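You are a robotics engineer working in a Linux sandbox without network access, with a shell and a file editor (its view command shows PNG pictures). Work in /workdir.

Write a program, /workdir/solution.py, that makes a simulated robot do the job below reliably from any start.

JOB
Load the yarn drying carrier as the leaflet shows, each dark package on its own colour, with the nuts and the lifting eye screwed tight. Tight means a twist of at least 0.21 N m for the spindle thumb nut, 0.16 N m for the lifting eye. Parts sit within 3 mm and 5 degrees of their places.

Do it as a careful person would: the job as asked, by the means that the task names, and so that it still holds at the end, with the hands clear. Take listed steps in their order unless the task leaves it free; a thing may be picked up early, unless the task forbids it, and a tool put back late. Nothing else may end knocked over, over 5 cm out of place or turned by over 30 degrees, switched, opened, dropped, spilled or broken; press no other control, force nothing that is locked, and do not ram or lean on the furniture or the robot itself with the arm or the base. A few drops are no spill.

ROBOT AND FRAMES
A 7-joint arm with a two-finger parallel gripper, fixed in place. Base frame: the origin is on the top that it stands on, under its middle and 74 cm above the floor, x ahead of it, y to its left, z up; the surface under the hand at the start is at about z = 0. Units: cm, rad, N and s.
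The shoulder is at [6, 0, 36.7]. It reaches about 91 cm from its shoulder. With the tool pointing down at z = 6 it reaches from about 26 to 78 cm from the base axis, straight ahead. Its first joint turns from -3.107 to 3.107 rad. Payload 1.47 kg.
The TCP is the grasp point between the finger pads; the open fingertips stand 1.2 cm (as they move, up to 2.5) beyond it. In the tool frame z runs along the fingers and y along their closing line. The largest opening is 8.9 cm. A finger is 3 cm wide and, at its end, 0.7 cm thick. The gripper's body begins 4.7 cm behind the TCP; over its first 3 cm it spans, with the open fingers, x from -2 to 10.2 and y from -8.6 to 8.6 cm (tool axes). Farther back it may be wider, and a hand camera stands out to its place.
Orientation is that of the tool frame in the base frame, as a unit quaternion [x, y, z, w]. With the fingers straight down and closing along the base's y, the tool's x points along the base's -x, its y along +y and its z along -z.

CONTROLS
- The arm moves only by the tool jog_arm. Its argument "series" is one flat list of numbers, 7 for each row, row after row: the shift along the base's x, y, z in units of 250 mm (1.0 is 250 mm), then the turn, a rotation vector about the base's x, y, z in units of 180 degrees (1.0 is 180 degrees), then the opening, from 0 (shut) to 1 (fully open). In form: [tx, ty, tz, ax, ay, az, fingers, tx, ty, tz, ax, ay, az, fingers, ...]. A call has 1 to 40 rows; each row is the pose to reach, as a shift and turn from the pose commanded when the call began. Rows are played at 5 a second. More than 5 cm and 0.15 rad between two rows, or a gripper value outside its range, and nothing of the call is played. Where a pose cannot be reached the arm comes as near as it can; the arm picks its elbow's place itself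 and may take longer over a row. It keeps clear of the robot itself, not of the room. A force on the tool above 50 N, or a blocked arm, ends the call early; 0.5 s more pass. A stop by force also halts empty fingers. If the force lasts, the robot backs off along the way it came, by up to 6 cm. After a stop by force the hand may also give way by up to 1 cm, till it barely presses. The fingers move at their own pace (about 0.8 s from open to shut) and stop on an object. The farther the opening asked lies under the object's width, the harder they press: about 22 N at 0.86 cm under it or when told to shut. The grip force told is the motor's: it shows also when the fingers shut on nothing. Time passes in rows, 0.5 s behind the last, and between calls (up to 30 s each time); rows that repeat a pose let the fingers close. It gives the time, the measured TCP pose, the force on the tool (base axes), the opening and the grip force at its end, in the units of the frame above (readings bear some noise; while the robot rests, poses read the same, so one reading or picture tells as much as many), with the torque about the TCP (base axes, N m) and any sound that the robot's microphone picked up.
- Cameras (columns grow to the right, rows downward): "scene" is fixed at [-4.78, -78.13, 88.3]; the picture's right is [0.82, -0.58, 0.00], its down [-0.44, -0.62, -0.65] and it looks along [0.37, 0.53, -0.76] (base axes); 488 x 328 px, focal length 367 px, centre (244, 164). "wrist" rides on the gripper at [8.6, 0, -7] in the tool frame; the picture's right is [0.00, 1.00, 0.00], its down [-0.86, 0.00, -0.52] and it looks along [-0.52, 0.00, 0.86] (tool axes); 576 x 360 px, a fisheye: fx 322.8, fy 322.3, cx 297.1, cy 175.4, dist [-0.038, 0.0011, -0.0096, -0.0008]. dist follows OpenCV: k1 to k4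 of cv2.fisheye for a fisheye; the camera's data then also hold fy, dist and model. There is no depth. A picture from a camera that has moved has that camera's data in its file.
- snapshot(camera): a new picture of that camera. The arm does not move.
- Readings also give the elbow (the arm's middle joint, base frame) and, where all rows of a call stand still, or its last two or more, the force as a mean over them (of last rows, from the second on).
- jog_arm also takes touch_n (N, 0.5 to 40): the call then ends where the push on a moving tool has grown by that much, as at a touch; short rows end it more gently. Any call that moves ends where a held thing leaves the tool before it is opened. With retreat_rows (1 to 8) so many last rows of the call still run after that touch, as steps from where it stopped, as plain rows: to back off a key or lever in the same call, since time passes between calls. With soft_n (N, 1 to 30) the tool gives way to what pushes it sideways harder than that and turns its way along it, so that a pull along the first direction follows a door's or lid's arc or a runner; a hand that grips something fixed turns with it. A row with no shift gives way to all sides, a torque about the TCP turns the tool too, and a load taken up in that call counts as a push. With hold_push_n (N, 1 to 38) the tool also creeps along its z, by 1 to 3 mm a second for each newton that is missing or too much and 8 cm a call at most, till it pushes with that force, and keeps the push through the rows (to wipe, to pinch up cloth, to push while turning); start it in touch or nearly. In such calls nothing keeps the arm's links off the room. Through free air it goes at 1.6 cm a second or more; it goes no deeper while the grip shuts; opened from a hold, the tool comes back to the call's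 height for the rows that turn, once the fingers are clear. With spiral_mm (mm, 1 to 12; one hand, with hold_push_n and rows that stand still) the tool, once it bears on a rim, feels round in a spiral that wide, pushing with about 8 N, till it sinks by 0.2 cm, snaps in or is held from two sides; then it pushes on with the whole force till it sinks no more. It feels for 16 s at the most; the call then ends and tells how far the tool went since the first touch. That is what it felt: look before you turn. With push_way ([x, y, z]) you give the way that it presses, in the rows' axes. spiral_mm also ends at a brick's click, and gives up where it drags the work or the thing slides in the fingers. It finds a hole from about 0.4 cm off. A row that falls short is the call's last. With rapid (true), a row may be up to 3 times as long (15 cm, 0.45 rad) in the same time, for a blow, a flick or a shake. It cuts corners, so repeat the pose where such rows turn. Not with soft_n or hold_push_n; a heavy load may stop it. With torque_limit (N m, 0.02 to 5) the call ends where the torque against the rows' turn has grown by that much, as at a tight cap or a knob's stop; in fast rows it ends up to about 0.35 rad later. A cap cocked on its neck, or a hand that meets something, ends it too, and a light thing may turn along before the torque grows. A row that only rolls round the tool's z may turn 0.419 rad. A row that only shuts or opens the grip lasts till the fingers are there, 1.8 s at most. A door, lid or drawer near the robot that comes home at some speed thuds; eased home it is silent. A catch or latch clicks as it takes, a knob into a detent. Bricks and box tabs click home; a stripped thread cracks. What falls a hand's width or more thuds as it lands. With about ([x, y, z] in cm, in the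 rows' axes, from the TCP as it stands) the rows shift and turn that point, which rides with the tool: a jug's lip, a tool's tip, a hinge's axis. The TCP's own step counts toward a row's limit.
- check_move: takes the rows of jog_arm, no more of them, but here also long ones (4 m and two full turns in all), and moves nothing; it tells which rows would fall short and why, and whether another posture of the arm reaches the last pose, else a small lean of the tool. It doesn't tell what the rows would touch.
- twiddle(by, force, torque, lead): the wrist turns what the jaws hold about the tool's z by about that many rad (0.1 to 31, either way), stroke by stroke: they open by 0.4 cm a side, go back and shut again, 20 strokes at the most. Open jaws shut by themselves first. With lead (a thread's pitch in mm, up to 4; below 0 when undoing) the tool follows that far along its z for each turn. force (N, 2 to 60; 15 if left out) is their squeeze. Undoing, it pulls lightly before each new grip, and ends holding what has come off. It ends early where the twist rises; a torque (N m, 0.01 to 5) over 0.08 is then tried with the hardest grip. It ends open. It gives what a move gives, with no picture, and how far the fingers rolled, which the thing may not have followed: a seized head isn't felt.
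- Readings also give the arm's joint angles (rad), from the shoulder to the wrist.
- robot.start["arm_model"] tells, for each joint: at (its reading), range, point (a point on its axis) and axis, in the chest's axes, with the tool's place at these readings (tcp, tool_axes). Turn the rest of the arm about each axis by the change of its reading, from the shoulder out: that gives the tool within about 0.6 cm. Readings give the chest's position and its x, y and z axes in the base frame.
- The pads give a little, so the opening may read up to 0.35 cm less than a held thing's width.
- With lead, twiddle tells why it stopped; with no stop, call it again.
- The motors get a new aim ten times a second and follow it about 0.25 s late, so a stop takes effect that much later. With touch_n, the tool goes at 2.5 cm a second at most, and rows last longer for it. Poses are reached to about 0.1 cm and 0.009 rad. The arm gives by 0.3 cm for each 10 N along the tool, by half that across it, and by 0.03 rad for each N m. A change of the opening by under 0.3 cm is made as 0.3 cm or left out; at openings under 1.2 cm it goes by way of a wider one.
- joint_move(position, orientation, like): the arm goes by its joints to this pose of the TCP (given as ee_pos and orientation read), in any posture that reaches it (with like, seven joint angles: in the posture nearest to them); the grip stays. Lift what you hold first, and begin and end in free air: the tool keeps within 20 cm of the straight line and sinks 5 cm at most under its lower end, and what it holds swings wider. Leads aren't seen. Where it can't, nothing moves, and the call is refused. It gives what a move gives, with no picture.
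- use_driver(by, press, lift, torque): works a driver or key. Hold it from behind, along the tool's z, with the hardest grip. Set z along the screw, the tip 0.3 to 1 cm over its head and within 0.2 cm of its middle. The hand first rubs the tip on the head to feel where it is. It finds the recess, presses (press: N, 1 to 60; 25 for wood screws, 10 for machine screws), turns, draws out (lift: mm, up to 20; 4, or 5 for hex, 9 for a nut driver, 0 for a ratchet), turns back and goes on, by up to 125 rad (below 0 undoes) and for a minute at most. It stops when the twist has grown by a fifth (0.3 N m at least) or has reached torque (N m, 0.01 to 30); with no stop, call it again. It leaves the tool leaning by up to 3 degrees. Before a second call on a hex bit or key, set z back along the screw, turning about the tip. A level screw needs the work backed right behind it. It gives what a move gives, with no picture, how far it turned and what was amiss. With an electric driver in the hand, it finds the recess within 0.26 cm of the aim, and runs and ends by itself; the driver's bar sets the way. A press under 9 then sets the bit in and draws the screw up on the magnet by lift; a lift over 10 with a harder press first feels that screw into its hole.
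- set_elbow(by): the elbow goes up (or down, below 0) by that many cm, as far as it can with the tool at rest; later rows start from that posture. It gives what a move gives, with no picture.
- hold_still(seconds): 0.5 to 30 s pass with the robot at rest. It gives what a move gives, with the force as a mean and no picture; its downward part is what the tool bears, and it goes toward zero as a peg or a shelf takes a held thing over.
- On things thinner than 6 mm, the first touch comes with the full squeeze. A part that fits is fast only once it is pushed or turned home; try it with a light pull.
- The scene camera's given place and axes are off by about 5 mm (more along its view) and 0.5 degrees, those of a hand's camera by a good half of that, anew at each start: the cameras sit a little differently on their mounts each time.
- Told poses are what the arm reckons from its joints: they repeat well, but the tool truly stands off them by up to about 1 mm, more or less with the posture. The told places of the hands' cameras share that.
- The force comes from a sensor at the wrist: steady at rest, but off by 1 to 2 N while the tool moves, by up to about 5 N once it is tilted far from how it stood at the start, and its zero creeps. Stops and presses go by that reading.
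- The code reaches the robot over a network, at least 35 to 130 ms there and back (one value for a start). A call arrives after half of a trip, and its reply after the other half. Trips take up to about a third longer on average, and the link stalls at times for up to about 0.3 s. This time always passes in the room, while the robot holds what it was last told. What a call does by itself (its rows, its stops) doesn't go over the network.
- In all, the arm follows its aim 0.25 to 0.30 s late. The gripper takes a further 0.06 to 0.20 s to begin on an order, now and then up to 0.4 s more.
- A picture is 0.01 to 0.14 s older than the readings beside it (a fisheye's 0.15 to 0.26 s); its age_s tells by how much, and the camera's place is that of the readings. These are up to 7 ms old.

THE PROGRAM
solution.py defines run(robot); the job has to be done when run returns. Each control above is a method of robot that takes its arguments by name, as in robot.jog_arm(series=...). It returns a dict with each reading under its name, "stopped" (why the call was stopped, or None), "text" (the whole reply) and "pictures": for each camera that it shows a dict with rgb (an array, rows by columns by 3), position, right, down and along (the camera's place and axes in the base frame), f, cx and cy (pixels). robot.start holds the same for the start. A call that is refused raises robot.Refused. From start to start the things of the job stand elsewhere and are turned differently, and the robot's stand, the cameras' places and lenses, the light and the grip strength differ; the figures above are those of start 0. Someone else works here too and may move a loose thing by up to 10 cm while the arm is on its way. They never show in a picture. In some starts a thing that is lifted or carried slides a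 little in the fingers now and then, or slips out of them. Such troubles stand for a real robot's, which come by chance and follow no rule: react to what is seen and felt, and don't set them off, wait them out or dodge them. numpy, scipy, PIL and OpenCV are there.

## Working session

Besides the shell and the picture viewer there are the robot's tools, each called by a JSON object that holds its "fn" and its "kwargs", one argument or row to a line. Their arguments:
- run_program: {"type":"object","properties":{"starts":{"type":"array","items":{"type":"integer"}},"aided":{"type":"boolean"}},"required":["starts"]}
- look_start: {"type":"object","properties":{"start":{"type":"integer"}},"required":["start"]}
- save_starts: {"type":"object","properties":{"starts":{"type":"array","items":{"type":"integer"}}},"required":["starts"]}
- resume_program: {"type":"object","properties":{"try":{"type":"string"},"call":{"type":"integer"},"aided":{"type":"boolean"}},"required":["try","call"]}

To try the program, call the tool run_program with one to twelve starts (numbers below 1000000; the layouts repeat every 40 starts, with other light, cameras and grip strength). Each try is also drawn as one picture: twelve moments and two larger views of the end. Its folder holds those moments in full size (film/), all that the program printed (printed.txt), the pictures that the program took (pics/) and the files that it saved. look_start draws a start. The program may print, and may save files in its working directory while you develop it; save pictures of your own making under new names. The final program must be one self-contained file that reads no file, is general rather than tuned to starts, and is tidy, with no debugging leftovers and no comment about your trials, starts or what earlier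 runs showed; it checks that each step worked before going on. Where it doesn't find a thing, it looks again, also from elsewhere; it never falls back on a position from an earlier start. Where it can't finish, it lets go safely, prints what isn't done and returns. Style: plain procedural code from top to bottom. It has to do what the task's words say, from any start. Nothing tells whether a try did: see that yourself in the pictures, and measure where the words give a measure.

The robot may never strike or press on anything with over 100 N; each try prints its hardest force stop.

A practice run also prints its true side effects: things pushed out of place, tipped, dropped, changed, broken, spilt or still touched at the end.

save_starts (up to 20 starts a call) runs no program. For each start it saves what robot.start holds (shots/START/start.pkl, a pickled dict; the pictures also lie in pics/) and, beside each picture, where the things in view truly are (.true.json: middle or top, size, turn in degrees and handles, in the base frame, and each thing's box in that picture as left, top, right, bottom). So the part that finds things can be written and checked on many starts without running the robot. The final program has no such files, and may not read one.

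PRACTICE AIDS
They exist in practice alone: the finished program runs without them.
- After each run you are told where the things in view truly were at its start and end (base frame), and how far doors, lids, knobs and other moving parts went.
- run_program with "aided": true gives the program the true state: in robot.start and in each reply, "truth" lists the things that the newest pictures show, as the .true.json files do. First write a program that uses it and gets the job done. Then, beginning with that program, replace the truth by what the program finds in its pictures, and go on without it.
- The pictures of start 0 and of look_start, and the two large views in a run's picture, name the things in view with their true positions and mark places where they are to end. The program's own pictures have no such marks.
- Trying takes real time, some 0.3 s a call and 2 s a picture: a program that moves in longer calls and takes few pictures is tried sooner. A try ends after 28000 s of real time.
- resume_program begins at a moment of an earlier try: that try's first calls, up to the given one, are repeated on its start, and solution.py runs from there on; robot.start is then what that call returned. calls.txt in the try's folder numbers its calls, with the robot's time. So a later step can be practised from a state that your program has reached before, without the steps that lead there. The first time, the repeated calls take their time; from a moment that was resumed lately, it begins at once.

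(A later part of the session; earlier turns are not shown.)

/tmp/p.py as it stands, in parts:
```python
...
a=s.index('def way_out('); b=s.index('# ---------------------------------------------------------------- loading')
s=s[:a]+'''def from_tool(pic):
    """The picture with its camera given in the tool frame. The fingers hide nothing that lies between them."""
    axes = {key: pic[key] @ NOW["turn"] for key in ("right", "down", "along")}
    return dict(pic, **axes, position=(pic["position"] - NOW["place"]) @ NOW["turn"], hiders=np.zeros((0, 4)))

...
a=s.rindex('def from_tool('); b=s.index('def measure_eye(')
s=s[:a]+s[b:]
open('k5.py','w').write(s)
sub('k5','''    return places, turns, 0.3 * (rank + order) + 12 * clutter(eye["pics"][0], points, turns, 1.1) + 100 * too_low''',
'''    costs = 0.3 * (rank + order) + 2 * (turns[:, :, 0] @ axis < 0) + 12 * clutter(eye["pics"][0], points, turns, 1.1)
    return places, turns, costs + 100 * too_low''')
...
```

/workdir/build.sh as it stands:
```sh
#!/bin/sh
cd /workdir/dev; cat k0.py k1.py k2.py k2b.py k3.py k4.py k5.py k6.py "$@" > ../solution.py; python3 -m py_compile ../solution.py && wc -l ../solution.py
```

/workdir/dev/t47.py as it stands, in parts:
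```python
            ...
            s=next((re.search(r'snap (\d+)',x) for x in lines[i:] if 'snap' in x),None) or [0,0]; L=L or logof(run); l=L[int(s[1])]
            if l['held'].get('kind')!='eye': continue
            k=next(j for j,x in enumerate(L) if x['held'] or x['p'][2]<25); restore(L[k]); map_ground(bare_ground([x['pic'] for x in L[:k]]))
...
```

```bash
cd /workdir; for s in 91 96 100; do k=$(grep -n "^  < take  = False" runs/037_start$s/trace.txt | head -1 | cut -d: -f1); echo "== $s"; sed -n "$((k-9)),$((k))p" runs/037_start$s/trace.txt | cut -c1-180; done; k=$(grep -n "^  < take  = False" runs/037_start95/trace.txt | head -1 | cut -d: -f1); sed -n "$((k-6)),$((k))p" runs/037_start95/trace.txt | cut -c1-180; k=$(grep -n "left the tool" runs/037_start101/trace.txt | head -1 | cut -d: -f1); sed -n "$((k-6)),$((k))p" runs/037_start101/trace.txt | cut -c1-180;  k=$(grep -n "left the tool" runs/037_start94/trace.txt | tail -1 | cut -d: -f1); sed -n "$((k-6)),$((k))p" runs/037_start94/trace.txt | cut -c1-180
```

```text
== 91
  < inspect_eye  = True
  > take {eye [38.7  41.95  2.86]} t=1050
   way 57 rank 0 cost 7.3 z[-0.22 -0.23 -0.95] x[ 0.64  0.7  -0.32] q[ 0.83  1.16  0.11  1.05 -0.08  1.26  0.1 ]
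   snap 61 [43.69 47.43 23.96]
   < recheck { } {eye [38.7  41.95  2.86]} = True
   #734 jog_arm touch_=5 p [43.71 47.41  3.89] w 2.44 F [0.6, 0.0, 1.5] T [0.03, 0.08, -0.04] q7 0.1   
   < reach_down 1.10 0.25 = True
   < shut_on {eye [38.7  41.95  2.86]} = True
   #736 jog_arm touch_=15 p [43.65 47.35  6.86] w 1.2 F [0.5, 0.2, -1.3] T [-0.07, 0.13, -0.03] q7 0.1   
  < take  = False
== 96
   way 137 rank 0 cost 0.5 z[-0.06 -0.01 -1.  ] x[ 0.96 -0.26 -0.06] q[ 1.34  0.36 -0.06  2.52  0.26  0.29  1.3 ]
   snap 37 [17.29 36.49 14.24]
     fit recheck ([16.88 36.42  3.73], z[0.06 0.01 1.  ], 0.11)
     fit recheck ([17.08 36.52  3.76], z[ 0.   -0.04  1.  ], 0.13)
     fit recheck ([17.2  36.47  3.69], z[ 0.29 -0.01  0.96], 0.12)
     fit recheck ([17.19 36.58  3.76], z[-0.3  -0.05  0.95], 0.13)
     fit recheck ([17.04 36.44  3.62], z[-0.04 -0.13  0.99], 0.13)
     fit recheck ([16.95 36.64  3.65], z[-0.01  0.11  0.99], 0.12)
   < recheck { } {pink [16.93 36.45  0.83]} = False
  < take  = False
== 100
   #298 jog_arm touch_=5 p [ 28.57 -22.66   2.8 ] w 5.76 F [-0.5, -0.7, 0.5] T [0.1, -0.08, 0.0] q7 -2.7 STOP row 5: the force on the tool changed by as much a  
   #299 jog_arm touch_=5 p [ 28.56 -22.66   2.8 ] w 5.76 F [-0.6, -0.6, 0.3] T [0.11, -0.08, 0.0] q7 -2.7   
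   < reach_down 5.24 0.25 = True
   < shut_on {plate [ 28.64 -22.6    0.5 ]} = False
   way 106 rank 0 cost 3.5 z[-0.  0. -1.] x[ 0.71 -0.71 -0.  ] q[-0.57  0.41 -0.07  2.69  0.65  0.05 -0.5 ]
   snap 43 [ 28.68 -22.56  10.79]
     fit recheck ([ 28.64 -22.77   1.1 ], z[ 0. -0.  1.], 0.05)
     fit recheck ([ 28.66 -22.76   1.1 ], z[ 0.02 -0.    1.  ], 0.05)
   < recheck { } {plate [ 28.64 -22.6    0.5 ]} = False
  < take  = False
   < reach_down 3.10 0.60 = True
   < shut_on {nut [23.7 -8.6  0.5]} = False
   way 69 rank 0 cost 7.4 z[-0.34  0.19 -0.92] x[-0.8   0.46  0.39] q[-1.53  0.53  0.82  2.74 -0.83  0.63 -2.5 ]
   snap 58 [25.75 -9.67 11.47]
     fit recheck ([23.59 -8.54  1.35], z[-0.  0.  1.], 0.07)
   < recheck { } {nut [23.7 -8.6  0.5]} = False
  < take  = False
   < reach_down 1.10 0.25 = True
   < shut_on {eye [28.22 58.8   0.33]} = True
   #752 jog_arm touch_=15 p [28.2  58.75 22.45] w 0.99 F [-0.2, 0.0, -2.6] T [-0.04, -0.03, -0.01] q7 2.3   
  < take  = True
  > screw_on 3 t=1096
   > hover 3 3.00 t=1096
    #754 jog_arm  p [28.73 36.52 47.34] w 0.0 F [0.2, 0.3, -0.7] T [-0.07, 0.04, 0.0] q7 1.5 STOP row 8: the held thing left the tool; the commande {'heard': 'thud'} 
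   snap 77 [51.22 21.08 23.28]
   < recheck { } {eye [48.23 11.74  0.97]} = True
   #825 jog_arm touch_=5 p [51.23 21.02  3.4 ] w 2.44 F [0.2, -0.6, -0.1] T [0.06, 0.02, -0.03] q7 2.5   
   < reach_down 1.10 0.25 = True
   < shut_on {eye [48.23 11.74  0.97]} = True
   #827 jog_arm touch_=15 p [51.27 21.02  6.34] w 1.15 F [0.3, -0.5, -2.9] T [0.0, 0.06, -0.04] q7 2.5   
   #828 jog_arm  p [51.1  20.97 38.43] w 0.0 F [0.3, -0.4, -0.7] T [0.01, 0.06, -0.03] q7 2.4 STOP row 10: the held thing left the tool; the command {'heard': 'thud'} 
```

```bash
cd /workdir; ./build.sh; cat > dev/lint.py <<'EOF'
import ast,re,builtins,symtable
src=open('/workdir/solution.py').read(); t=ast.parse(src)
defs=[n.name for n in t.body if isinstance(n,ast.FunctionDef)]+[x.id for n in t.body if isinstance(n,ast.Assign) for tg in n.targets for x in ast.walk(tg) if isinstance(x,ast.Name) and isinstance(x.ctx,ast.Store)]
used=[n.id for n in ast.walk(t) if isinstance(n,ast.Name) and isinstance(n.ctx,ast.Load)]
print('unused',[d for d in defs if d not in used],'twice',{d for d in defs if defs.count(d)>1})
top=symtable.symtable(src,'s','exec'); G={s.get_name() for s in top.get_symbols() if s.is_assigned() or s.is_imported()}|set(dir(builtins))
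def walk(tb):
    for s in tb.get_symbols():
        if s.is_global() and s.get_name() not in G: print('undefined',s.get_name(),tb.get_name())
    for c in tb.get_children(): walk(c)
walk(top)
for f in t.body:
    if isinstance(f,ast.FunctionDef):
        st={n.id for n in ast.walk(f) if isinstance(n,ast.Name) and isinstance(n.ctx,ast.Store)}|{a.arg for a in f.args.args}
        ld={n.id for n in ast.walk(f) if isinstance(n,ast.Name) and isinstance(n.ctx,ast.Load)}
        if st-ld-{'_'}: print(f.name,st-ld-{'_'})
print('long',[(i+1,len(l)) for i,l in enumerate(src.split('\n')) if len(l)>140])
print(re.findall(r'(?i).*\b(?:trial|debug|truth|start \d|earlier run)\b.*',src))
EOF
python3 dev/lint.py; ./build.sh dbg.py
```

```text
1711 ../solution.py
unused ['run'] twice set()
long [(251, 141), (865, 144), (1137, 146), (1163, 143), (1206, 141), (1208, 143), (1380, 147), (1456, 141)]
[]
1794 ../solution.py
```

```bash
cd /workdir; sed "s/!='eye': continue/=='eye' or not l['held']: continue/" dev/t47.py > dev/t47b.py; python3 dev/t47b.py | head -8
```

```text
t86 [ 9. 35.] [2, 10, 19] cost 0.6 out 0.0 arm 15.1 old 2.34
t86 [ 8.5 43.5] [6, 11, 4] cost 0.2 out 0.0 arm 20.4 old 0.4
t86 [ 9.  35.5] [2, 10, 18] cost 0.6 out 0.0 arm 8.1 old 0.4
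100 [23.5 31.5] [15, 22, 16] cost 0.3 out 0.0 arm 15.3 old 0.4
t93 [25.5 36.5] [19, 20, 16] cost 1.4 out 0.0 arm 13.4 old 3.3
```

{"fn": "run_program", "kwargs": {
  "starts": [135,140,119,126,117,106,108,112,87,89,99,103]
}}

```text
start 135: the program ran to its end; ended at 1315 s after 886 calls; force stops 0; side effects: none; picture: runs/038_start135/film.png
truly, at the start (base frame, cm): drying carrier middle [47.9, 13.9, 9.2], turned -125.0 degrees; red yarn package middle [72.2, 17.3, 3.4], turned -138.0 degrees; pink yarn package middle [71.5, 42.2, 3.4], turned -138.0 degrees; package spacer middle [45.7, -10.1, 1.1], turned -135.0 degrees; top plate middle [39.0, -3.4, 1.1], turned -135.0 degrees; green yarn package middle [59.5, 31.5, 3.4], turned -138.0 degrees; yellow yarn package middle [65.9, 24.4, 3.4], turned -138.0 degrees; package spacer middle [40.0, -15.9, 1.1], turned -135.0 degrees; top plate middle [33.2, -9.2, 1.1], turned -135.0 degrees; blue yarn package middle [72.9, 30.8, 3.4], turned -147.0 degrees; white yarn package middle [84.1, 28.0, 3.4], turned -138.0 degrees; package spacer middle [34.2, -21.7, 1.1], turned -135.0 degrees; top plate middle [13.5, -21.5, 0.6], turned -164.0 degrees; spindle thumb nut middle [35.8, 3.0, 1.4], turned 81.0 degrees; spindle thumb nut middle [29.8, -2.4, 1.4], turned 127.0 degrees; spindle thumb nut middle [23.6, -8.5, 1.4], turned -153.0 degrees
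truly, at the end (base frame, cm): drying carrier middle [47.9, 13.9, 9.2], turned -125.0 degrees; red yarn package middle [53.7, 16.7, 5.9], turned -169.0 degrees; pink yarn package middle [53.7, 16.8, 12.9], turned 177.0 degrees; package spacer middle [42.5, 17.7, 9.4], turned -91.0 degrees; top plate middle [42.6, 17.6, 16.4], turned -91.0 degrees; green yarn package middle [42.5, 17.6, 5.9], turned -152.0 degrees; yellow yarn package middle [42.6, 17.7, 12.9], turned -123.0 degrees; package spacer middle [47.3, 7.5, 9.4], turned -120.0 degrees; top plate middle [47.3, 7.4, 16.4], turned -107.0 degrees; blue yarn package middle [47.3, 7.5, 5.9], turned -164.0 degrees; white yarn package middle [47.2, 7.5, 12.9], turned 72.0 degrees; package spacer middle [53.8, 16.7, 9.4], turned -117.0 degrees; top plate middle [53.7, 16.8, 16.4], turned -134.0 degrees; spindle thumb nut middle [42.5, 17.6, 17.8], turned 116.0 degrees; spindle thumb nut middle [53.8, 16.7, 17.8], turned 85.0 degrees; spindle thumb nut middle [47.3, 7.5, 17.8], turned -131.0 degrees
The carrier is loaded, and the nuts and the eye are tight.
stacks [5, 5, 5, 1] t 1315 cpu 98

start 140: the program ran to its end; ended at 1251 s after 886 calls; force stops 0; side effects: none; picture: runs/038_start140/film.png
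truly, at the start (base frame, cm): drying carrier middle [35.2, 9.5, 9.2], turned 180.0 degrees; red yarn package middle [37.7, 27.9, 3.4], turned -90.0 degrees; pink yarn package middle [18.8, 44.0, 3.4], turned -90.0 degrees; package spacer middle [39.5, -9.8, 1.1], turned -90.0 degrees; top plate middle [31.7, -13.4, 1.1], turned 135.0 degrees; green yarn package middle [18.7, 28.0, 3.4], turned -90.0 degrees; yellow yarn package middle [28.2, 28.0, 3.4], turned -90.0 degrees; package spacer middle [39.5, -18.0, 1.1], turned -90.0 degrees; top plate middle [24.2, -38.8, 0.6], turned 105.0 degrees; blue yarn package middle [28.5, 36.3, 3.4], turned -36.0 degrees; white yarn package middle [37.8, 43.9, 3.4], turned -90.0 degrees; package spacer middle [39.5, -26.2, 1.1], turned -90.0 degrees; top plate middle [28.5, -22.5, 1.1], turned 89.0 degrees; spindle thumb nut middle [23.0, -8.6, 1.4], turned 76.0 degrees; spindle thumb nut middle [22.4, -15.2, 1.4], turned -130.0 degrees; spindle thumb nut middle [20.5, -26.2, 1.4], turned -90.0 degrees
truly, at the end (base frame, cm): drying carrier middle [35.2, 9.5, 9.2], turned -180.0 degrees; red yarn package middle [40.9, 6.3, 5.9], turned -75.0 degrees; pink yarn package middle [40.8, 6.2, 12.9], turned -120.0 degrees; package spacer middle [35.1, 16.1, 9.4], turned -76.0 degrees; top plate middle [35.1, 16.1, 16.4], turned -165.0 degrees; green yarn package middle [35.2, 16.0, 5.9], turned -135.0 degrees; yellow yarn package middle [35.1, 16.0, 12.9], turned -134.0 degrees; top plate middle [40.8, 6.3, 16.4], turned -180.0 degrees; blue yarn package middle [29.6, 6.3, 5.9], turned -67.0 degrees; white yarn package middle [29.5, 6.3, 12.9], turned 150.0 degrees; package spacer middle [29.5, 6.2, 9.4], turned -88.0 degrees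; top plate middle [29.5, 6.3, 16.4], turned 135.0 degrees; spindle thumb nut middle [35.2, 16.0, 17.8], turned 135.0 degrees; spindle thumb nut middle [40.8, 6.3, 17.8], turned 151.0 degrees; spindle thumb nut middle [29.5, 6.2, 17.8], turned -142.0 degrees; lifting eye middle [35.2, 9.5, 13.4], turned 30.0 degrees
The carrier is loaded, and the nuts and the eye are tight.
stacks [5, 5, 5, 1] t 1251 cpu 112

start 119: the program ran to its end; ended at 2067 s after 1190 calls; force stops 0; side effects: none; picture: runs/038_start119/film.png
truly, at the start (base frame, cm): drying carrier middle [26.4, 14.3, 9.2], turned -89.0 degrees; red yarn package middle [39.3, 33.7, 3.4], turned -91.0 degrees; pink yarn package middle [20.7, 50.1, 3.4], turned -91.0 degrees; package spacer middle [37.8, -34.1, 0.6], turned -49.0 degrees; top plate middle [30.0, -4.8, 1.1], turned -90.0 degrees; green yarn package middle [20.6, 38.3, 3.4], turned 52.0 degrees; yellow yarn package middle [29.8, 33.9, 3.4], turned -91.0 degrees; package spacer middle [39.5, -13.0, 1.1], turned -90.0 degrees; top plate middle [30.0, -13.0, 1.1], turned -90.0 degrees; blue yarn package middle [30.2, 49.9, 3.4], turned -91.0 degrees; white yarn package middle [39.7, 49.7, 3.4], turned -91.0 degrees; package spacer middle [39.5, -21.2, 1.1], turned -90.0 degrees; top plate middle [30.0, -21.2, 1.1], turned -90.0 degrees; spindle thumb nut middle [41.3, -2.5, 1.4], turned -83.0 degrees; spindle thumb nut middle [22.7, -11.9, 1.4], turned 45.0 degrees; spindle thumb nut middle [21.7, -23.6, 1.4], turned 13.0 degrees
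truly, at the end (base frame, cm): drying carrier middle [26.4, 14.3, 9.2], turned -89.0 degrees; red yarn package middle [29.6, 20.1, 5.9], turned -46.0 degrees; pink yarn package middle [29.6, 20.1, 12.9], turned -105.0 degrees; package spacer middle [29.5, 20.0, 9.4], turned 71.0 degrees; top plate middle [29.6, 20.1, 16.4], turned -15.0 degrees; green yarn package middle [19.8, 14.2, 5.9], turned 143.0 degrees; yellow yarn package middle [19.9, 14.1, 12.9], turned -91.0 degrees; package spacer middle [19.9, 14.1, 9.4], turned 130.0 degrees; top plate middle [19.9, 14.1, 16.4], turned -30.0 degrees; blue yarn package middle [29.8, 8.8, 5.9], turned -179.0 degrees; white yarn package middle [29.9, 8.8, 12.9], turned -92.0 degrees; package spacer middle [29.8, 8.8, 9.4], turned -61.0 degrees; top plate middle [29.8, 8.8, 16.4], turned -78.0 degrees; spindle thumb nut middle [29.8, 8.8, 17.8], turned -116.0 degrees; spindle thumb nut middle [19.9, 14.2, 17.8], turned 28.0 degrees; spindle thumb nut middle [29.5, 20.0, 17.8], turned 73.0 degrees
Not loaded: eye
stacks [5, 5, 5, 0] t 2067 cpu 584

start 126: the program ran to its end; ended at 1393 s after 925 calls; force stops 0; side effects: none; picture: runs/038_start126/film.png
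truly, at the start (base frame, cm): drying carrier middle [26.9, 7.8, 9.2], turned -87.0 degrees; red yarn package middle [49.8, 39.9, 2.9], turned 72.0 degrees; pink yarn package middle [19.8, 39.4, 3.4], turned 157.0 degrees; package spacer middle [38.3, -14.2, 1.1], turned 163.0 degrees; top plate middle [26.9, -15.2, 1.1], turned 36.0 degrees; green yarn package middle [20.5, 28.0, 3.4], turned -90.0 degrees; yellow yarn package middle [30.0, 28.0, 3.4], turned -90.0 degrees; package spacer middle [34.2, -40.0, 0.6], turned -24.0 degrees; top plate middle [26.8, -24.0, 1.1], turned -159.0 degrees; blue yarn package middle [30.0, 44.0, 3.4], turned -90.0 degrees; white yarn package middle [39.5, 44.0, 3.4], turned -90.0 degrees; package spacer middle [39.5, -26.2, 1.1], turned -90.0 degrees; top plate middle [26.2, -35.4, 0.6], turned 15.0 degrees; spindle thumb nut middle [20.5, -9.8, 1.4], turned -90.0 degrees; spindle thumb nut middle [20.5, -18.0, 1.4], turned -90.0 degrees; spindle thumb nut middle [20.5, -26.2, 1.4], turned -90.0 degrees
truly, at the end (base frame, cm): drying carrier middle [26.9, 7.8, 9.2], turned -88.0 degrees; red yarn package middle [29.8, 13.5, 5.9], turned 44.0 degrees; pink yarn package middle [29.9, 13.5, 12.9], turned 142.0 degrees; package spacer middle [20.4, 7.5, 9.4], turned -38.0 degrees; top plate middle [29.8, 13.5, 16.4], turned 62.0 degrees; green yarn package middle [20.4, 7.5, 5.9], turned 75.0 degrees; yellow yarn package middle [20.4, 7.5, 12.9], turned 120.0 degrees; top plate middle [30.4, 2.3, 16.4], turned -143.0 degrees; blue yarn package middle [30.4, 2.3, 5.9], turned -75.0 degrees; white yarn package middle [30.3, 2.3, 12.9], turned -90.0 degrees; package spacer middle [30.4, 2.3, 9.4], turned -31.0 degrees; top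 plate middle [20.4, 7.5, 16.4], turned -162.0 degrees; spindle thumb nut middle [20.4, 7.5, 17.8], turned -60.0 degrees; spindle thumb nut middle [29.9, 13.5, 17.8], turned 41.0 degrees; spindle thumb nut middle [30.3, 2.3, 17.8], turned 55.0 degrees; lifting eye middle [26.9, 7.8, 13.4], turned -60.0 degrees
The carrier is loaded, and the nuts and the eye are tight.
stacks [5, 5, 5, 1] t 1392 cpu 127

start 117: the program ran to its end; ended at 1237 s after 853 calls; force stops 0; side effects: none; picture: runs/038_start117/film.png
truly, at the start (base frame, cm): drying carrier middle [24.8, 20.5, 9.2], turned -89.0 degrees; red yarn package middle [39.3, 37.9, 3.4], turned -91.0 degrees; pink yarn package middle [20.6, 54.3, 3.4], turned -91.0 degrees; package spacer middle [39.5, 0.2, 1.1], turned -90.0 degrees; top plate middle [30.0, 0.2, 1.1], turned -90.0 degrees; green yarn package middle [17.8, 45.2, 3.5], turned 151.0 degrees; yellow yarn package middle [29.8, 38.1, 3.4], turned -91.0 degrees; package spacer middle [37.1, -12.5, 1.1], turned 0.0 degrees; top plate middle [30.0, -8.0, 1.1], turned -90.0 degrees; blue yarn package middle [30.1, 54.1, 3.4], turned -91.0 degrees; white yarn package middle [39.6, 53.9, 3.4], turned -91.0 degrees; package spacer middle [30.6, -28.5, 0.6], turned 135.0 degrees; top plate middle [26.7, -15.4, 1.1], turned 67.0 degrees; spindle thumb nut middle [42.6, -15.4, 1.4], turned -105.0 degrees; spindle thumb nut middle [20.5, -8.0, 1.4], turned -90.0 degrees; spindle thumb nut middle [20.5, -16.2, 1.4], turned -90.0 degrees
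truly, at the end (base frame, cm): drying carrier middle [24.8, 20.5, 9.2], turned -89.0 degrees; red yarn package middle [27.9, 26.1, 5.9], turned -119.0 degrees; pink yarn package middle [27.9, 26.2, 12.9], turned -91.0 degrees; package spacer middle [18.3, 20.3, 9.4], turned -1.0 degrees; top plate middle [28.1, 14.9, 16.4], turned -46.0 degrees; green yarn package middle [18.3, 20.5, 5.9], turned 89.0 degrees; yellow yarn package middle [18.2, 20.4, 12.9], turned -121.0 degrees; top plate middle [18.3, 20.4, 16.4], turned -45.0 degrees; blue yarn package middle [28.2, 14.8, 5.9], turned -106.0 degrees; white yarn package middle [28.0, 14.9, 12.9], turned -46.0 degrees; package spacer middle [27.9, 26.2, 9.4], turned 177.0 degrees; top plate middle [27.9, 26.2, 16.4], turned 170.0 degrees; spindle thumb nut middle [28.1, 14.9, 17.8], turned -35.0 degrees; spindle thumb nut middle [18.3, 20.4, 17.8], turned -66.0 degrees; spindle thumb nut middle [27.9, 26.2, 17.8], turned 70.0 degrees; lifting eye middle [24.8, 20.5, 13.4], turned -1.0 degrees
The carrier is loaded, and the nuts and the eye are tight.
stacks [5, 5, 5, 1] t 1237 cpu 97

start 106: the program ran to its end; ended at 1295 s after 862 calls; force stops 0; side effects: none; picture: runs/038_start106/film.png
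truly, at the start (base frame, cm): drying carrier middle [25.9, 22.6, 9.2], turned -92.0 degrees; red yarn package middle [48.4, 51.9, 2.9], turned 143.0 degrees; pink yarn package middle [16.9, 52.6, 3.4], turned 173.0 degrees; package spacer middle [39.5, 5.2, 1.1], turned -90.0 degrees; top plate middle [30.0, 5.2, 1.1], turned -90.0 degrees; green yarn package middle [18.7, 42.3, 3.4], turned -85.0 degrees; yellow yarn package middle [28.2, 43.2, 3.4], turned -85.0 degrees; package spacer middle [39.0, -23.4, 0.6], turned -109.0 degrees; top plate middle [30.0, -3.0, 1.1], turned -90.0 degrees; blue yarn package middle [26.8, 59.1, 3.4], turned -85.0 degrees; white yarn package middle [35.2, 56.5, 3.4], turned -145.0 degrees; package spacer middle [39.0, -6.4, 1.1], turned 107.0 degrees; top plate middle [30.7, -22.5, 0.6], turned -96.0 degrees; spindle thumb nut middle [20.5, 5.2, 1.4], turned -90.0 degrees; spindle thumb nut middle [20.7, -9.3, 1.4], turned 93.0 degrees; spindle thumb nut middle [21.8, -14.5, 1.4], turned 152.0 degrees
truly, at the end (base frame, cm): drying carrier middle [25.8, 22.6, 9.2], turned -92.0 degrees; red yarn package middle [29.4, 28.0, 5.9], turned 142.0 degrees; pink yarn package middle [29.3, 28.0, 12.9], turned 83.0 degrees; top plate middle [19.3, 22.9, 16.4], turned -88.0 degrees; green yarn package middle [19.4, 22.8, 5.9], turned -117.0 degrees; yellow yarn package middle [19.4, 22.9, 12.9], turned -70.0 degrees; package spacer middle [29.3, 28.1, 9.4], turned -6.0 degrees; top plate middle [28.9, 16.8, 16.4], turned 0.0 degrees; blue yarn package middle [28.9, 16.9, 5.9], turned -129.0 degrees; white yarn package middle [28.9, 16.8, 12.9], turned -145.0 degrees; top plate middle [29.3, 28.1, 16.4], turned -46.0 degrees;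 spindle thumb nut middle [19.3, 22.8, 17.8], turned -45.0 degrees; spindle thumb nut middle [28.9, 16.8, 17.8], turned 159.0 degrees; spindle thumb nut middle [29.3, 28.1, 17.8], turned -65.0 degrees; lifting eye middle [25.8, 22.6, 13.4], turned 0.0 degrees; drying carrier leaflet middle [57.0, 24.0, 13.3], turned -90.0 degrees
The carrier is loaded, and the nuts and the eye are tight.
stacks [5, 5, 5, 1] t 1295 cpu 97

start 108: the program ran to its end; ended at 1390 s after 942 calls; force stops 0; side effects: none; picture: runs/038_start108/film.png
truly, at the start (base frame, cm): drying carrier middle [27.1, 8.3, 9.2], turned -90.0 degrees; red yarn package middle [39.5, 28.0, 3.4], turned -90.0 degrees; pink yarn package middle [20.5, 44.0, 3.4], turned -90.0 degrees; package spacer middle [39.5, -9.8, 1.1], turned -90.0 degrees; top plate middle [30.0, -9.8, 1.1], turned -90.0 degrees; green yarn package middle [26.8, 26.0, 3.5], turned -112.0 degrees; yellow yarn package middle [23.4, 36.2, 3.4], turned 14.0 degrees; package spacer middle [39.5, -18.0, 1.1], turned -90.0 degrees; top plate middle [30.0, -18.0, 1.1], turned -90.0 degrees; blue yarn package middle [32.7, 46.5, 3.5], turned 29.0 degrees; white yarn package middle [42.0, 41.6, 3.5], turned -29.0 degrees; package spacer middle [34.4, -34.1, 0.6], turned 29.0 degrees; top plate middle [25.2, -34.6, 0.6], turned 34.0 degrees; spindle thumb nut middle [20.9, -12.4, 1.4], turned 3.0 degrees; spindle thumb nut middle [22.4, -19.7, 1.4], turned 82.0 degrees; spindle thumb nut middle [20.5, -26.2, 1.4], turned -90.0 degrees
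truly, at the end (base frame, cm): drying carrier middle [27.1, 8.2, 9.2], turned -90.0 degrees; red yarn package middle [30.4, 13.9, 5.9], turned -76.0 degrees; pink yarn package middle [30.4, 13.8, 12.9], turned -120.0 degrees; top plate middle [20.6, 8.3, 16.4], turned 43.0 degrees; green yarn package middle [20.5, 8.2, 5.9], turned 97.0 degrees; yellow yarn package middle [20.6, 8.4, 12.9], turned -32.0 degrees; package spacer middle [30.3, 2.6, 9.4], turned -31.0 degrees; top plate middle [30.4, 13.8, 16.4], turned -60.0 degrees; blue yarn package middle [30.3, 2.6, 5.9], turned 46.0 degrees; white yarn package middle [30.3, 2.6, 12.9], turned -15.0 degrees; package spacer middle [30.4, 13.8, 9.4], turned 92.0 degrees; top plate middle [30.3, 2.5, 16.4], turned 49.0 degrees; spindle thumb nut middle [30.3, 2.6, 17.8], turned 53.0 degrees; spindle thumb nut middle [30.3, 13.9, 17.8], turned 81.0 degrees; spindle thumb nut middle [20.6, 8.3, 17.8], turned 114.0 degrees; lifting eye middle [27.1, 8.2, 13.4], turned 0.0 degrees
The carrier is loaded, and the nuts and the eye are tight.
stacks [5, 5, 5, 1] t 1390 cpu 128

start 112: the program ran to its end; ended at 1409 s after 961 calls; force stops 0; side effects: none; picture: runs/038_start112/film.png
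truly, at the start (base frame, cm): drying carrier middle [22.9, 9.3, 9.2], turned -91.0 degrees; red yarn package middle [39.1, 27.6, 3.4], turned -88.0 degrees; pink yarn package middle [20.3, 35.5, 3.4], turned 52.0 degrees; package spacer middle [39.5, -9.8, 1.1], turned -90.0 degrees; top plate middle [27.0, -13.2, 1.1], turned -163.0 degrees; green yarn package middle [20.2, 26.7, 3.4], turned -88.0 degrees; yellow yarn package middle [29.6, 27.1, 3.4], turned -88.0 degrees; package spacer middle [39.5, -18.0, 1.1], turned -90.0 degrees; top plate middle [34.7, -35.6, 0.6], turned 107.0 degrees; blue yarn package middle [28.9, 43.1, 3.4], turned -88.0 degrees; white yarn package middle [38.4, 43.5, 3.4], turned -88.0 degrees; package spacer middle [39.5, -26.2, 1.1], turned -90.0 degrees; top plate middle [25.2, -34.7, 0.6], turned -170.0 degrees; spindle thumb nut middle [20.5, -9.8, 1.4], turned -90.0 degrees; spindle thumb nut middle [20.5, -18.0, 1.4], turned -90.0 degrees; spindle thumb nut middle [20.5, -26.2, 1.4], turned -90.0 degrees
truly, at the end (base frame, cm): drying carrier middle [22.9, 9.3, 9.2], turned -90.0 degrees; red yarn package middle [26.3, 14.9, 5.9], turned -132.0 degrees; pink yarn package middle [26.2, 14.9, 12.9], turned 7.0 degrees; package spacer middle [16.4, 9.3, 9.4], turned 90.0 degrees; top plate middle [26.1, 3.7, 16.4], turned -132.0 degrees; green yarn package middle [16.4, 9.3, 5.9], turned 136.0 degrees; yellow yarn package middle [16.4, 9.3, 12.9], turned -103.0 degrees; package spacer middle [26.3, 14.9, 9.4], turned -94.0 degrees; top plate middle [26.2, 14.9, 16.4], turned 154.0 degrees; blue yarn package middle [26.1, 3.6, 5.9], turned -147.0 degrees; white yarn package middle [26.1, 3.7, 12.9], turned -133.0 degrees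; package spacer middle [26.1, 3.6, 9.4], turned -60.0 degrees; top plate middle [16.4, 9.3, 16.4], turned -169.0 degrees; spindle thumb nut middle [16.4, 9.4, 17.8], turned -54.0 degrees; spindle thumb nut middle [26.2, 14.9, 17.8], turned -7.0 degrees; spindle thumb nut middle [26.1, 3.7, 17.8], turned -52.0 degrees
The carrier is loaded, and the nuts and the eye are tight.
stacks [5, 5, 5, 1] t 1409 cpu 116

start 87: the program ran to its end; ended at 1619 s after 1070 calls; force stops 0; side effects: none; picture: runs/038_start87/film.png
truly, at the start (base frame, cm): drying carrier middle [26.7, 23.6, 9.2], turned -85.0 degrees; red yarn package middle [49.0, 52.9, 2.9], turned 86.0 degrees; pink yarn package middle [21.3, 51.7, 3.4], turned -41.0 degrees; package spacer middle [39.5, 5.2, 1.1], turned -90.0 degrees; top plate middle [30.0, 5.2, 1.1], turned -90.0 degrees; green yarn package middle [20.5, 43.1, 3.4], turned -90.0 degrees; yellow yarn package middle [30.0, 43.0, 3.4], turned -90.0 degrees; package spacer middle [37.5, -23.4, 0.6], turned -34.0 degrees; top plate middle [34.5, -2.8, 1.1], turned -53.0 degrees; blue yarn package middle [30.0, 59.0, 3.4], turned -90.0 degrees; white yarn package middle [41.5, 61.8, 3.7], turned 17.0 degrees; package spacer middle [39.5, -11.2, 1.1], turned -90.0 degrees; top plate middle [25.7, -20.3, 0.6], turned 117.0 degrees; spindle thumb nut middle [20.5, 5.2, 1.4], turned -90.0 degrees; spindle thumb nut middle [22.6, -1.1, 1.4], turned -100.0 degrees; spindle thumb nut middle [32.5, -12.1, 1.4], turned -175.0 degrees
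truly, at the end (base frame, cm): drying carrier middle [26.7, 23.6, 9.2], turned -85.0 degrees; red yarn package middle [29.5, 29.4, 5.9], turned 26.0 degrees; pink yarn package middle [29.5, 29.5, 12.9], turned -41.0 degrees; package spacer middle [20.2, 22.9, 9.4], turned -16.0 degrees; top plate middle [30.5, 18.2, 16.4], turned -75.0 degrees; green yarn package middle [20.2, 23.1, 5.9], turned -134.0 degrees; yellow yarn package middle [20.2, 23.1, 12.9], turned -60.0 degrees; top plate middle [20.3, 23.1, 16.4], turned 54.0 degrees; blue yarn package middle [30.5, 18.3, 5.9], turned -120.0 degrees; white yarn package middle [30.4, 18.2, 12.9], turned 61.0 degrees; top plate middle [29.5, 29.5, 16.4], turned -168.0 degrees; spindle thumb nut middle [20.2, 23.0, 17.8], turned -51.0 degrees; spindle thumb nut middle [30.4, 18.3, 17.8], turned -139.0 degrees; spindle thumb nut middle [29.5, 29.5, 17.8], turned 80.0 degrees; lifting eye middle [26.7, 23.6, 13.4], turned 0.0 degrees; drying carrier leaflet middle [57.0, 24.0, 13.3], turned -90.0 degrees
The carrier is loaded, and the nuts and the eye are tight.
stacks [5, 5, 5, 1] t 1619 cpu 196

start 89: the program ran to its end; ended at 2087 s after 1256 calls; force stops 0; side effects: wt tee was pushed out of place; picture: runs/038_start89/film.png
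truly, at the start (base frame, cm): drying carrier middle [25.5, -7.1, 9.2], turned -88.0 degrees; red yarn package middle [41.7, 16.6, 3.5], turned 31.0 degrees; pink yarn package middle [23.0, 25.7, 3.4], turned -88.0 degrees; package spacer middle [34.9, -54.2, 0.6], turned 32.0 degrees; top plate middle [30.0, -24.8, 1.1], turned -90.0 degrees; green yarn package middle [20.6, 13.1, 3.4], turned -90.0 degrees; yellow yarn package middle [33.1, 11.2, 3.4], turned -106.0 degrees; package spacer middle [39.5, -33.0, 1.1], turned -90.0 degrees; top plate middle [30.0, -33.0, 1.1], turned -90.0 degrees; blue yarn package middle [30.0, 29.0, 3.4], turned -90.0 degrees; white yarn package middle [36.9, 25.1, 3.7], turned 44.0 degrees; package spacer middle [39.5, -41.2, 1.1], turned -90.0 degrees; top plate middle [24.4, -55.1, 0.6], turned -77.0 degrees; spindle thumb nut middle [23.3, -26.5, 1.4], turned -143.0 degrees; spindle thumb nut middle [20.5, -33.0, 1.4], turned -90.0 degrees; spindle thumb nut middle [22.5, -41.8, 1.4], turned 60.0 degrees
truly, at the end (base frame, cm): drying carrier middle [25.5, -7.1, 9.2], turned -88.0 degrees; red yarn package middle [28.6, -1.3, 5.9], turned 14.0 degrees; pink yarn package middle [28.6, -1.4, 12.9], turned -90.0 degrees; top plate middle [28.9, -12.6, 16.4], turned -44.0 degrees; green yarn package middle [19.0, -7.3, 5.9], turned -166.0 degrees; yellow yarn package middle [19.0, -7.3, 12.9], turned 74.0 degrees; package spacer middle [19.0, -7.3, 9.4], turned 104.0 degrees; top plate middle [19.1, -7.3, 16.4], turned 0.0 degrees; blue yarn package middle [29.0, -12.6, 5.9], turned -165.0 degrees; white yarn package middle [28.9, -12.6, 12.9], turned -34.0 degrees; package spacer middle [29.0, -12.7, 9.4], turned -120.0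 degrees; top plate middle [28.6, -1.4, 16.4], turned -63.0 degrees; spindle thumb nut middle [19.0, -7.3, 17.8], turned -17.0 degrees; spindle thumb nut middle [28.9, -12.6, 17.8], turned -5.0 degrees; spindle thumb nut middle [28.6, -1.4, 17.8], turned 17.0 degrees; lifting eye middle [25.5, -7.1, 13.4], turned -120.0 degrees
The carrier is loaded, and the nuts and the eye are tight.
stacks [5, 5, 5, 1] t 2087 cpu 362

start 99: the program ran to its end; ended at 1485 s after 1016 calls; force stops 0; side effects: none; picture: runs/038_start99/film.png
truly, at the start (base frame, cm): drying carrier middle [27.0, 9.0, 9.2], turned -90.0 degrees; red yarn package middle [39.1, 29.8, 3.4], turned -92.0 degrees; pink yarn package middle [21.0, 49.3, 3.9], turned 126.0 degrees; package spacer middle [39.5, -9.8, 1.1], turned -90.0 degrees; top plate middle [29.8, -14.6, 1.1], turned -13.0 degrees; green yarn package middle [19.5, 38.9, 3.4], turned -8.0 degrees; yellow yarn package middle [26.9, 28.0, 3.5], turned 54.0 degrees; package spacer middle [39.5, -18.0, 1.1], turned -90.0 degrees; top plate middle [39.2, -36.8, 0.6], turned 16.0 degrees; blue yarn package middle [27.9, 41.8, 3.4], turned 151.0 degrees; white yarn package middle [39.7, 45.8, 3.4], turned -92.0 degrees; package spacer middle [23.9, -37.2, 0.6], turned 80.0 degrees; top plate middle [30.0, -26.2, 1.1], turned -90.0 degrees; spindle thumb nut middle [21.9, -7.5, 1.4], turned -82.0 degrees; spindle thumb nut middle [20.5, -18.0, 1.4], turned -90.0 degrees; spindle thumb nut middle [22.2, -25.4, 1.4], turned -14.0 degrees
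truly, at the end (base frame, cm): drying carrier middle [26.8, 8.9, 9.2], turned -89.0 degrees; red yarn package middle [29.9, 14.6, 5.9], turned -148.0 degrees; pink yarn package middle [30.0, 14.6, 12.9], turned 38.0 degrees; package spacer middle [20.4, 8.8, 9.4], turned -165.0 degrees; top plate middle [30.3, 3.4, 16.4], turned -2.0 degrees; green yarn package middle [20.4, 8.7, 5.9], turned -59.0 degrees; yellow yarn package middle [20.3, 8.8, 12.9], turned -92.0 degrees; package spacer middle [29.9, 14.7, 9.4], turned -40.0 degrees; top plate middle [30.0, 14.6, 16.4], turned 64.0 degrees; blue yarn package middle [30.2, 3.3, 5.9], turned 45.0 degrees; white yarn package middle [30.2, 3.3, 12.9], turned -136.0 degrees; package spacer middle [30.2, 3.4, 9.4], turned 103.0 degrees; top plate middle [20.3, 8.7, 16.4], turned -75.0 degrees; spindle thumb nut middle [20.3, 8.8, 17.8], turned -127.0 degrees; spindle thumb nut middle [30.0, 14.6, 17.8], turned 44.0 degrees; spindle thumb nut middle [30.2, 3.4, 17.8], turned 31.0 degrees
The carrier is loaded, and the nuts and the eye are tight.
stacks [5, 5, 5, 1] t 1485 cpu 148

start 103: the program ran to its end; ended at 1623 s after 1025 calls; force stops 0; side effects: none; picture: runs/038_start103/film.png
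truly, at the start (base frame, cm): drying carrier middle [26.0, 8.3, 9.2], turned -94.0 degrees; red yarn package middle [38.9, 30.0, 3.4], turned -86.0 degrees; pink yarn package middle [18.9, 44.7, 3.4], turned -86.0 degrees; package spacer middle [39.5, -9.8, 1.1], turned -90.0 degrees; top plate middle [30.0, -9.8, 1.1], turned -90.0 degrees; green yarn package middle [20.0, 28.7, 3.4], turned -86.0 degrees; yellow yarn package middle [29.4, 29.3, 3.4], turned -86.0 degrees; package spacer middle [39.5, -18.0, 1.1], turned -90.0 degrees; top plate middle [32.4, -21.6, 1.1], turned -163.0 degrees; blue yarn package middle [28.4, 45.3, 3.4], turned -86.0 degrees; white yarn package middle [37.9, 45.9, 3.4], turned -86.0 degrees; package spacer middle [37.6, -38.7, 0.6], turned -147.0 degrees; top plate middle [25.2, -33.8, 0.6], turned -3.0 degrees; spindle thumb nut middle [25.3, -3.6, 1.8], turned -7.0 degrees; spindle thumb nut middle [20.5, -18.0, 1.4], turned -90.0 degrees; spindle thumb nut middle [21.6, -23.7, 1.4], turned -156.0 degrees
truly, at the end (base frame, cm): drying carrier middle [26.0, 8.3, 9.2], turned -94.0 degrees; red yarn package middle [29.7, 13.6, 5.9], turned -103.0 degrees; pink yarn package middle [29.7, 13.7, 12.9], turned -178.0 degrees; package spacer middle [19.6, 8.6, 9.4], turned 61.0 degrees; top plate middle [28.9, 2.4, 16.4], turned -91.0 degrees; green yarn package middle [19.6, 8.6, 5.9], turned 65.0 degrees; yellow yarn package middle [19.6, 8.6, 12.9], turned -12.0 degrees; package spacer middle [29.7, 13.7, 9.4], turned -30.0 degrees; top plate middle [29.7, 13.7, 16.4], turned -54.0 degrees; blue yarn package middle [29.0, 2.4, 5.9], turned -131.0 degrees; white yarn package middle [28.8, 2.4, 12.9], turned -102.0 degrees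; package spacer middle [28.9, 2.4, 9.4], turned -134.0 degrees; top plate middle [19.6, 8.6, 16.4], turned -123.0 degrees; spindle thumb nut middle [29.6, 13.7, 17.8], turned 59.0 degrees; spindle thumb nut middle [28.9, 2.5, 17.8], turned -23.0 degrees; spindle thumb nut middle [19.5, 8.7, 17.8], turned 75.0 degrees
The carrier is loaded, and the nuts and the eye are tight.
stacks [5, 5, 5, 1] t 1623 cpu 183
```

```bash
cd /workdir; grep -E "^ ?> do_step|^  < .*False|left the tool|blocked" runs/038_start119/trace.txt | tail -40; echo; tail -30 runs/038_start119/printed.txt; ls runs/038_start119
```

```text
 > do_step 0 package green t=88
 > do_step 1 package blue t=152
 > do_step 2 package red t=192
 > do_step 0 spacer spacer t=230
 > do_step 1 spacer spacer t=275
 > do_step 2 spacer spacer t=312
 > do_step 0 package yellow t=346
 > do_step 1 package white t=384
 > do_step 2 package pink t=422
   #251 jog_arm  p [20.67 50.07 27.75] w 0.0 F [0.3, 0.2, -0.1] T [-0.03, 0.05, 0.0] q7 -2.1 STOP row 7: the held thing left the tool; the commande  
  < take  = False
    #305 jog_arm  p [25.52 38.26 36.33] w 0.23 F [0.0, 0.0, -0.2] T [0.0, -0.01, 0.0] q7 1.1 STOP row 4: the held thing left the tool; the commande {'heard': 'thud'} 
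  < slip_on  = False
  < seen_from_above  = False
 > do_step 0 plate plate t=904
 > do_step 1 plate plate t=942
 > do_step 2 plate plate t=976
 > do_step 0 nut nut t=1009
 > do_step 1 nut nut t=1206
 > do_step 2 nut nut t=1379
 > do_step 3 eye eye t=1548
   #965 jog_arm  p [27.3  39.59 42.64] w 0.0 F [0.3, 0.7, 0.7] T [-0.1, -0.03, 0.08] q7 0.6 STOP row 5: the held thing left the tool; the commande {'heard': 'thud'} 
  < put_down  = False
   #1028 jog_arm  p [28.88 41.31 18.97] w 0.0 F [-0.2, 0.1, -0.2] T [-0.03, -0.04, 0.03] q7 0.7 STOP row 4: the held thing left the tool; the commande  
  < take  = False
   #1085 jog_arm  p [25.1  38.94 41.45] w 0.0 F [0.0, 0.3, 0.3] T [-0.04, -0.05, 0.03] q7 0.1 STOP row 8: the held thing left the tool; the commande {'heard': 'thud'} 
  < put_down  = False
  < take  = False
  < survey  = False

Not loaded: eye
stacks [5, 5, 5, 0] t 2067 cpu 584
calls.txt
film
film.png
log.pkl
pics
printed.txt
solution.py
trace.txt
```

```bash
cd /workdir; grep -E "^ ?> do_step|^  < .*False|left the tool|blocked" runs/038_start89/trace.txt | tail -40; echo; tail -30 runs/038_start89/printed.txt; ls runs/038_start89
```

```text
 > do_step 0 package green t=190
 > do_step 1 package blue t=263
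 > do_step 2 package red t=302
 > do_step 0 spacer spacer t=338
 > do_step 1 spacer spacer t=388
 > do_step 2 spacer spacer t=426
 > do_step 0 package yellow t=462
 > do_step 1 package white t=510
  < seen_from_above  = False
 > do_step 2 package pink t=878
 > do_step 0 plate plate t=918
 > do_step 1 plate plate t=964
 > do_step 2 plate plate t=1001
 > do_step 0 nut nut t=1034
 > do_step 1 nut nut t=1218
 > do_step 2 nut nut t=1385
 > do_step 3 eye eye t=1551
  < screw_on  = False
    #1212 jog_arm torque=0.12,soft_n=2 p [25.51 -7.07 22.81] w 0.99 F [0.8, 0.5, -0.5] T [-0.11, 0.11, -0.01] q7 2.4 STOP row 13: the arm was blocked (arm near the robot's  
    #1219 jog_arm torque=0.12,soft_n=2 p [25.47 -7.09 22.86] w 0.99 F [0.3, 0.6, -0.5] T [-0.1, 0.08, -0.01] q7 2.2 STOP row 15: the arm was blocked (arm near the robot's  

The carrier is loaded, and the nuts and the eye are tight.
stacks [5, 5, 5, 1] t 2087 cpu 362
calls.txt
film
film.png
log.pkl
pics
printed.txt
solution.py
trace.txt
```

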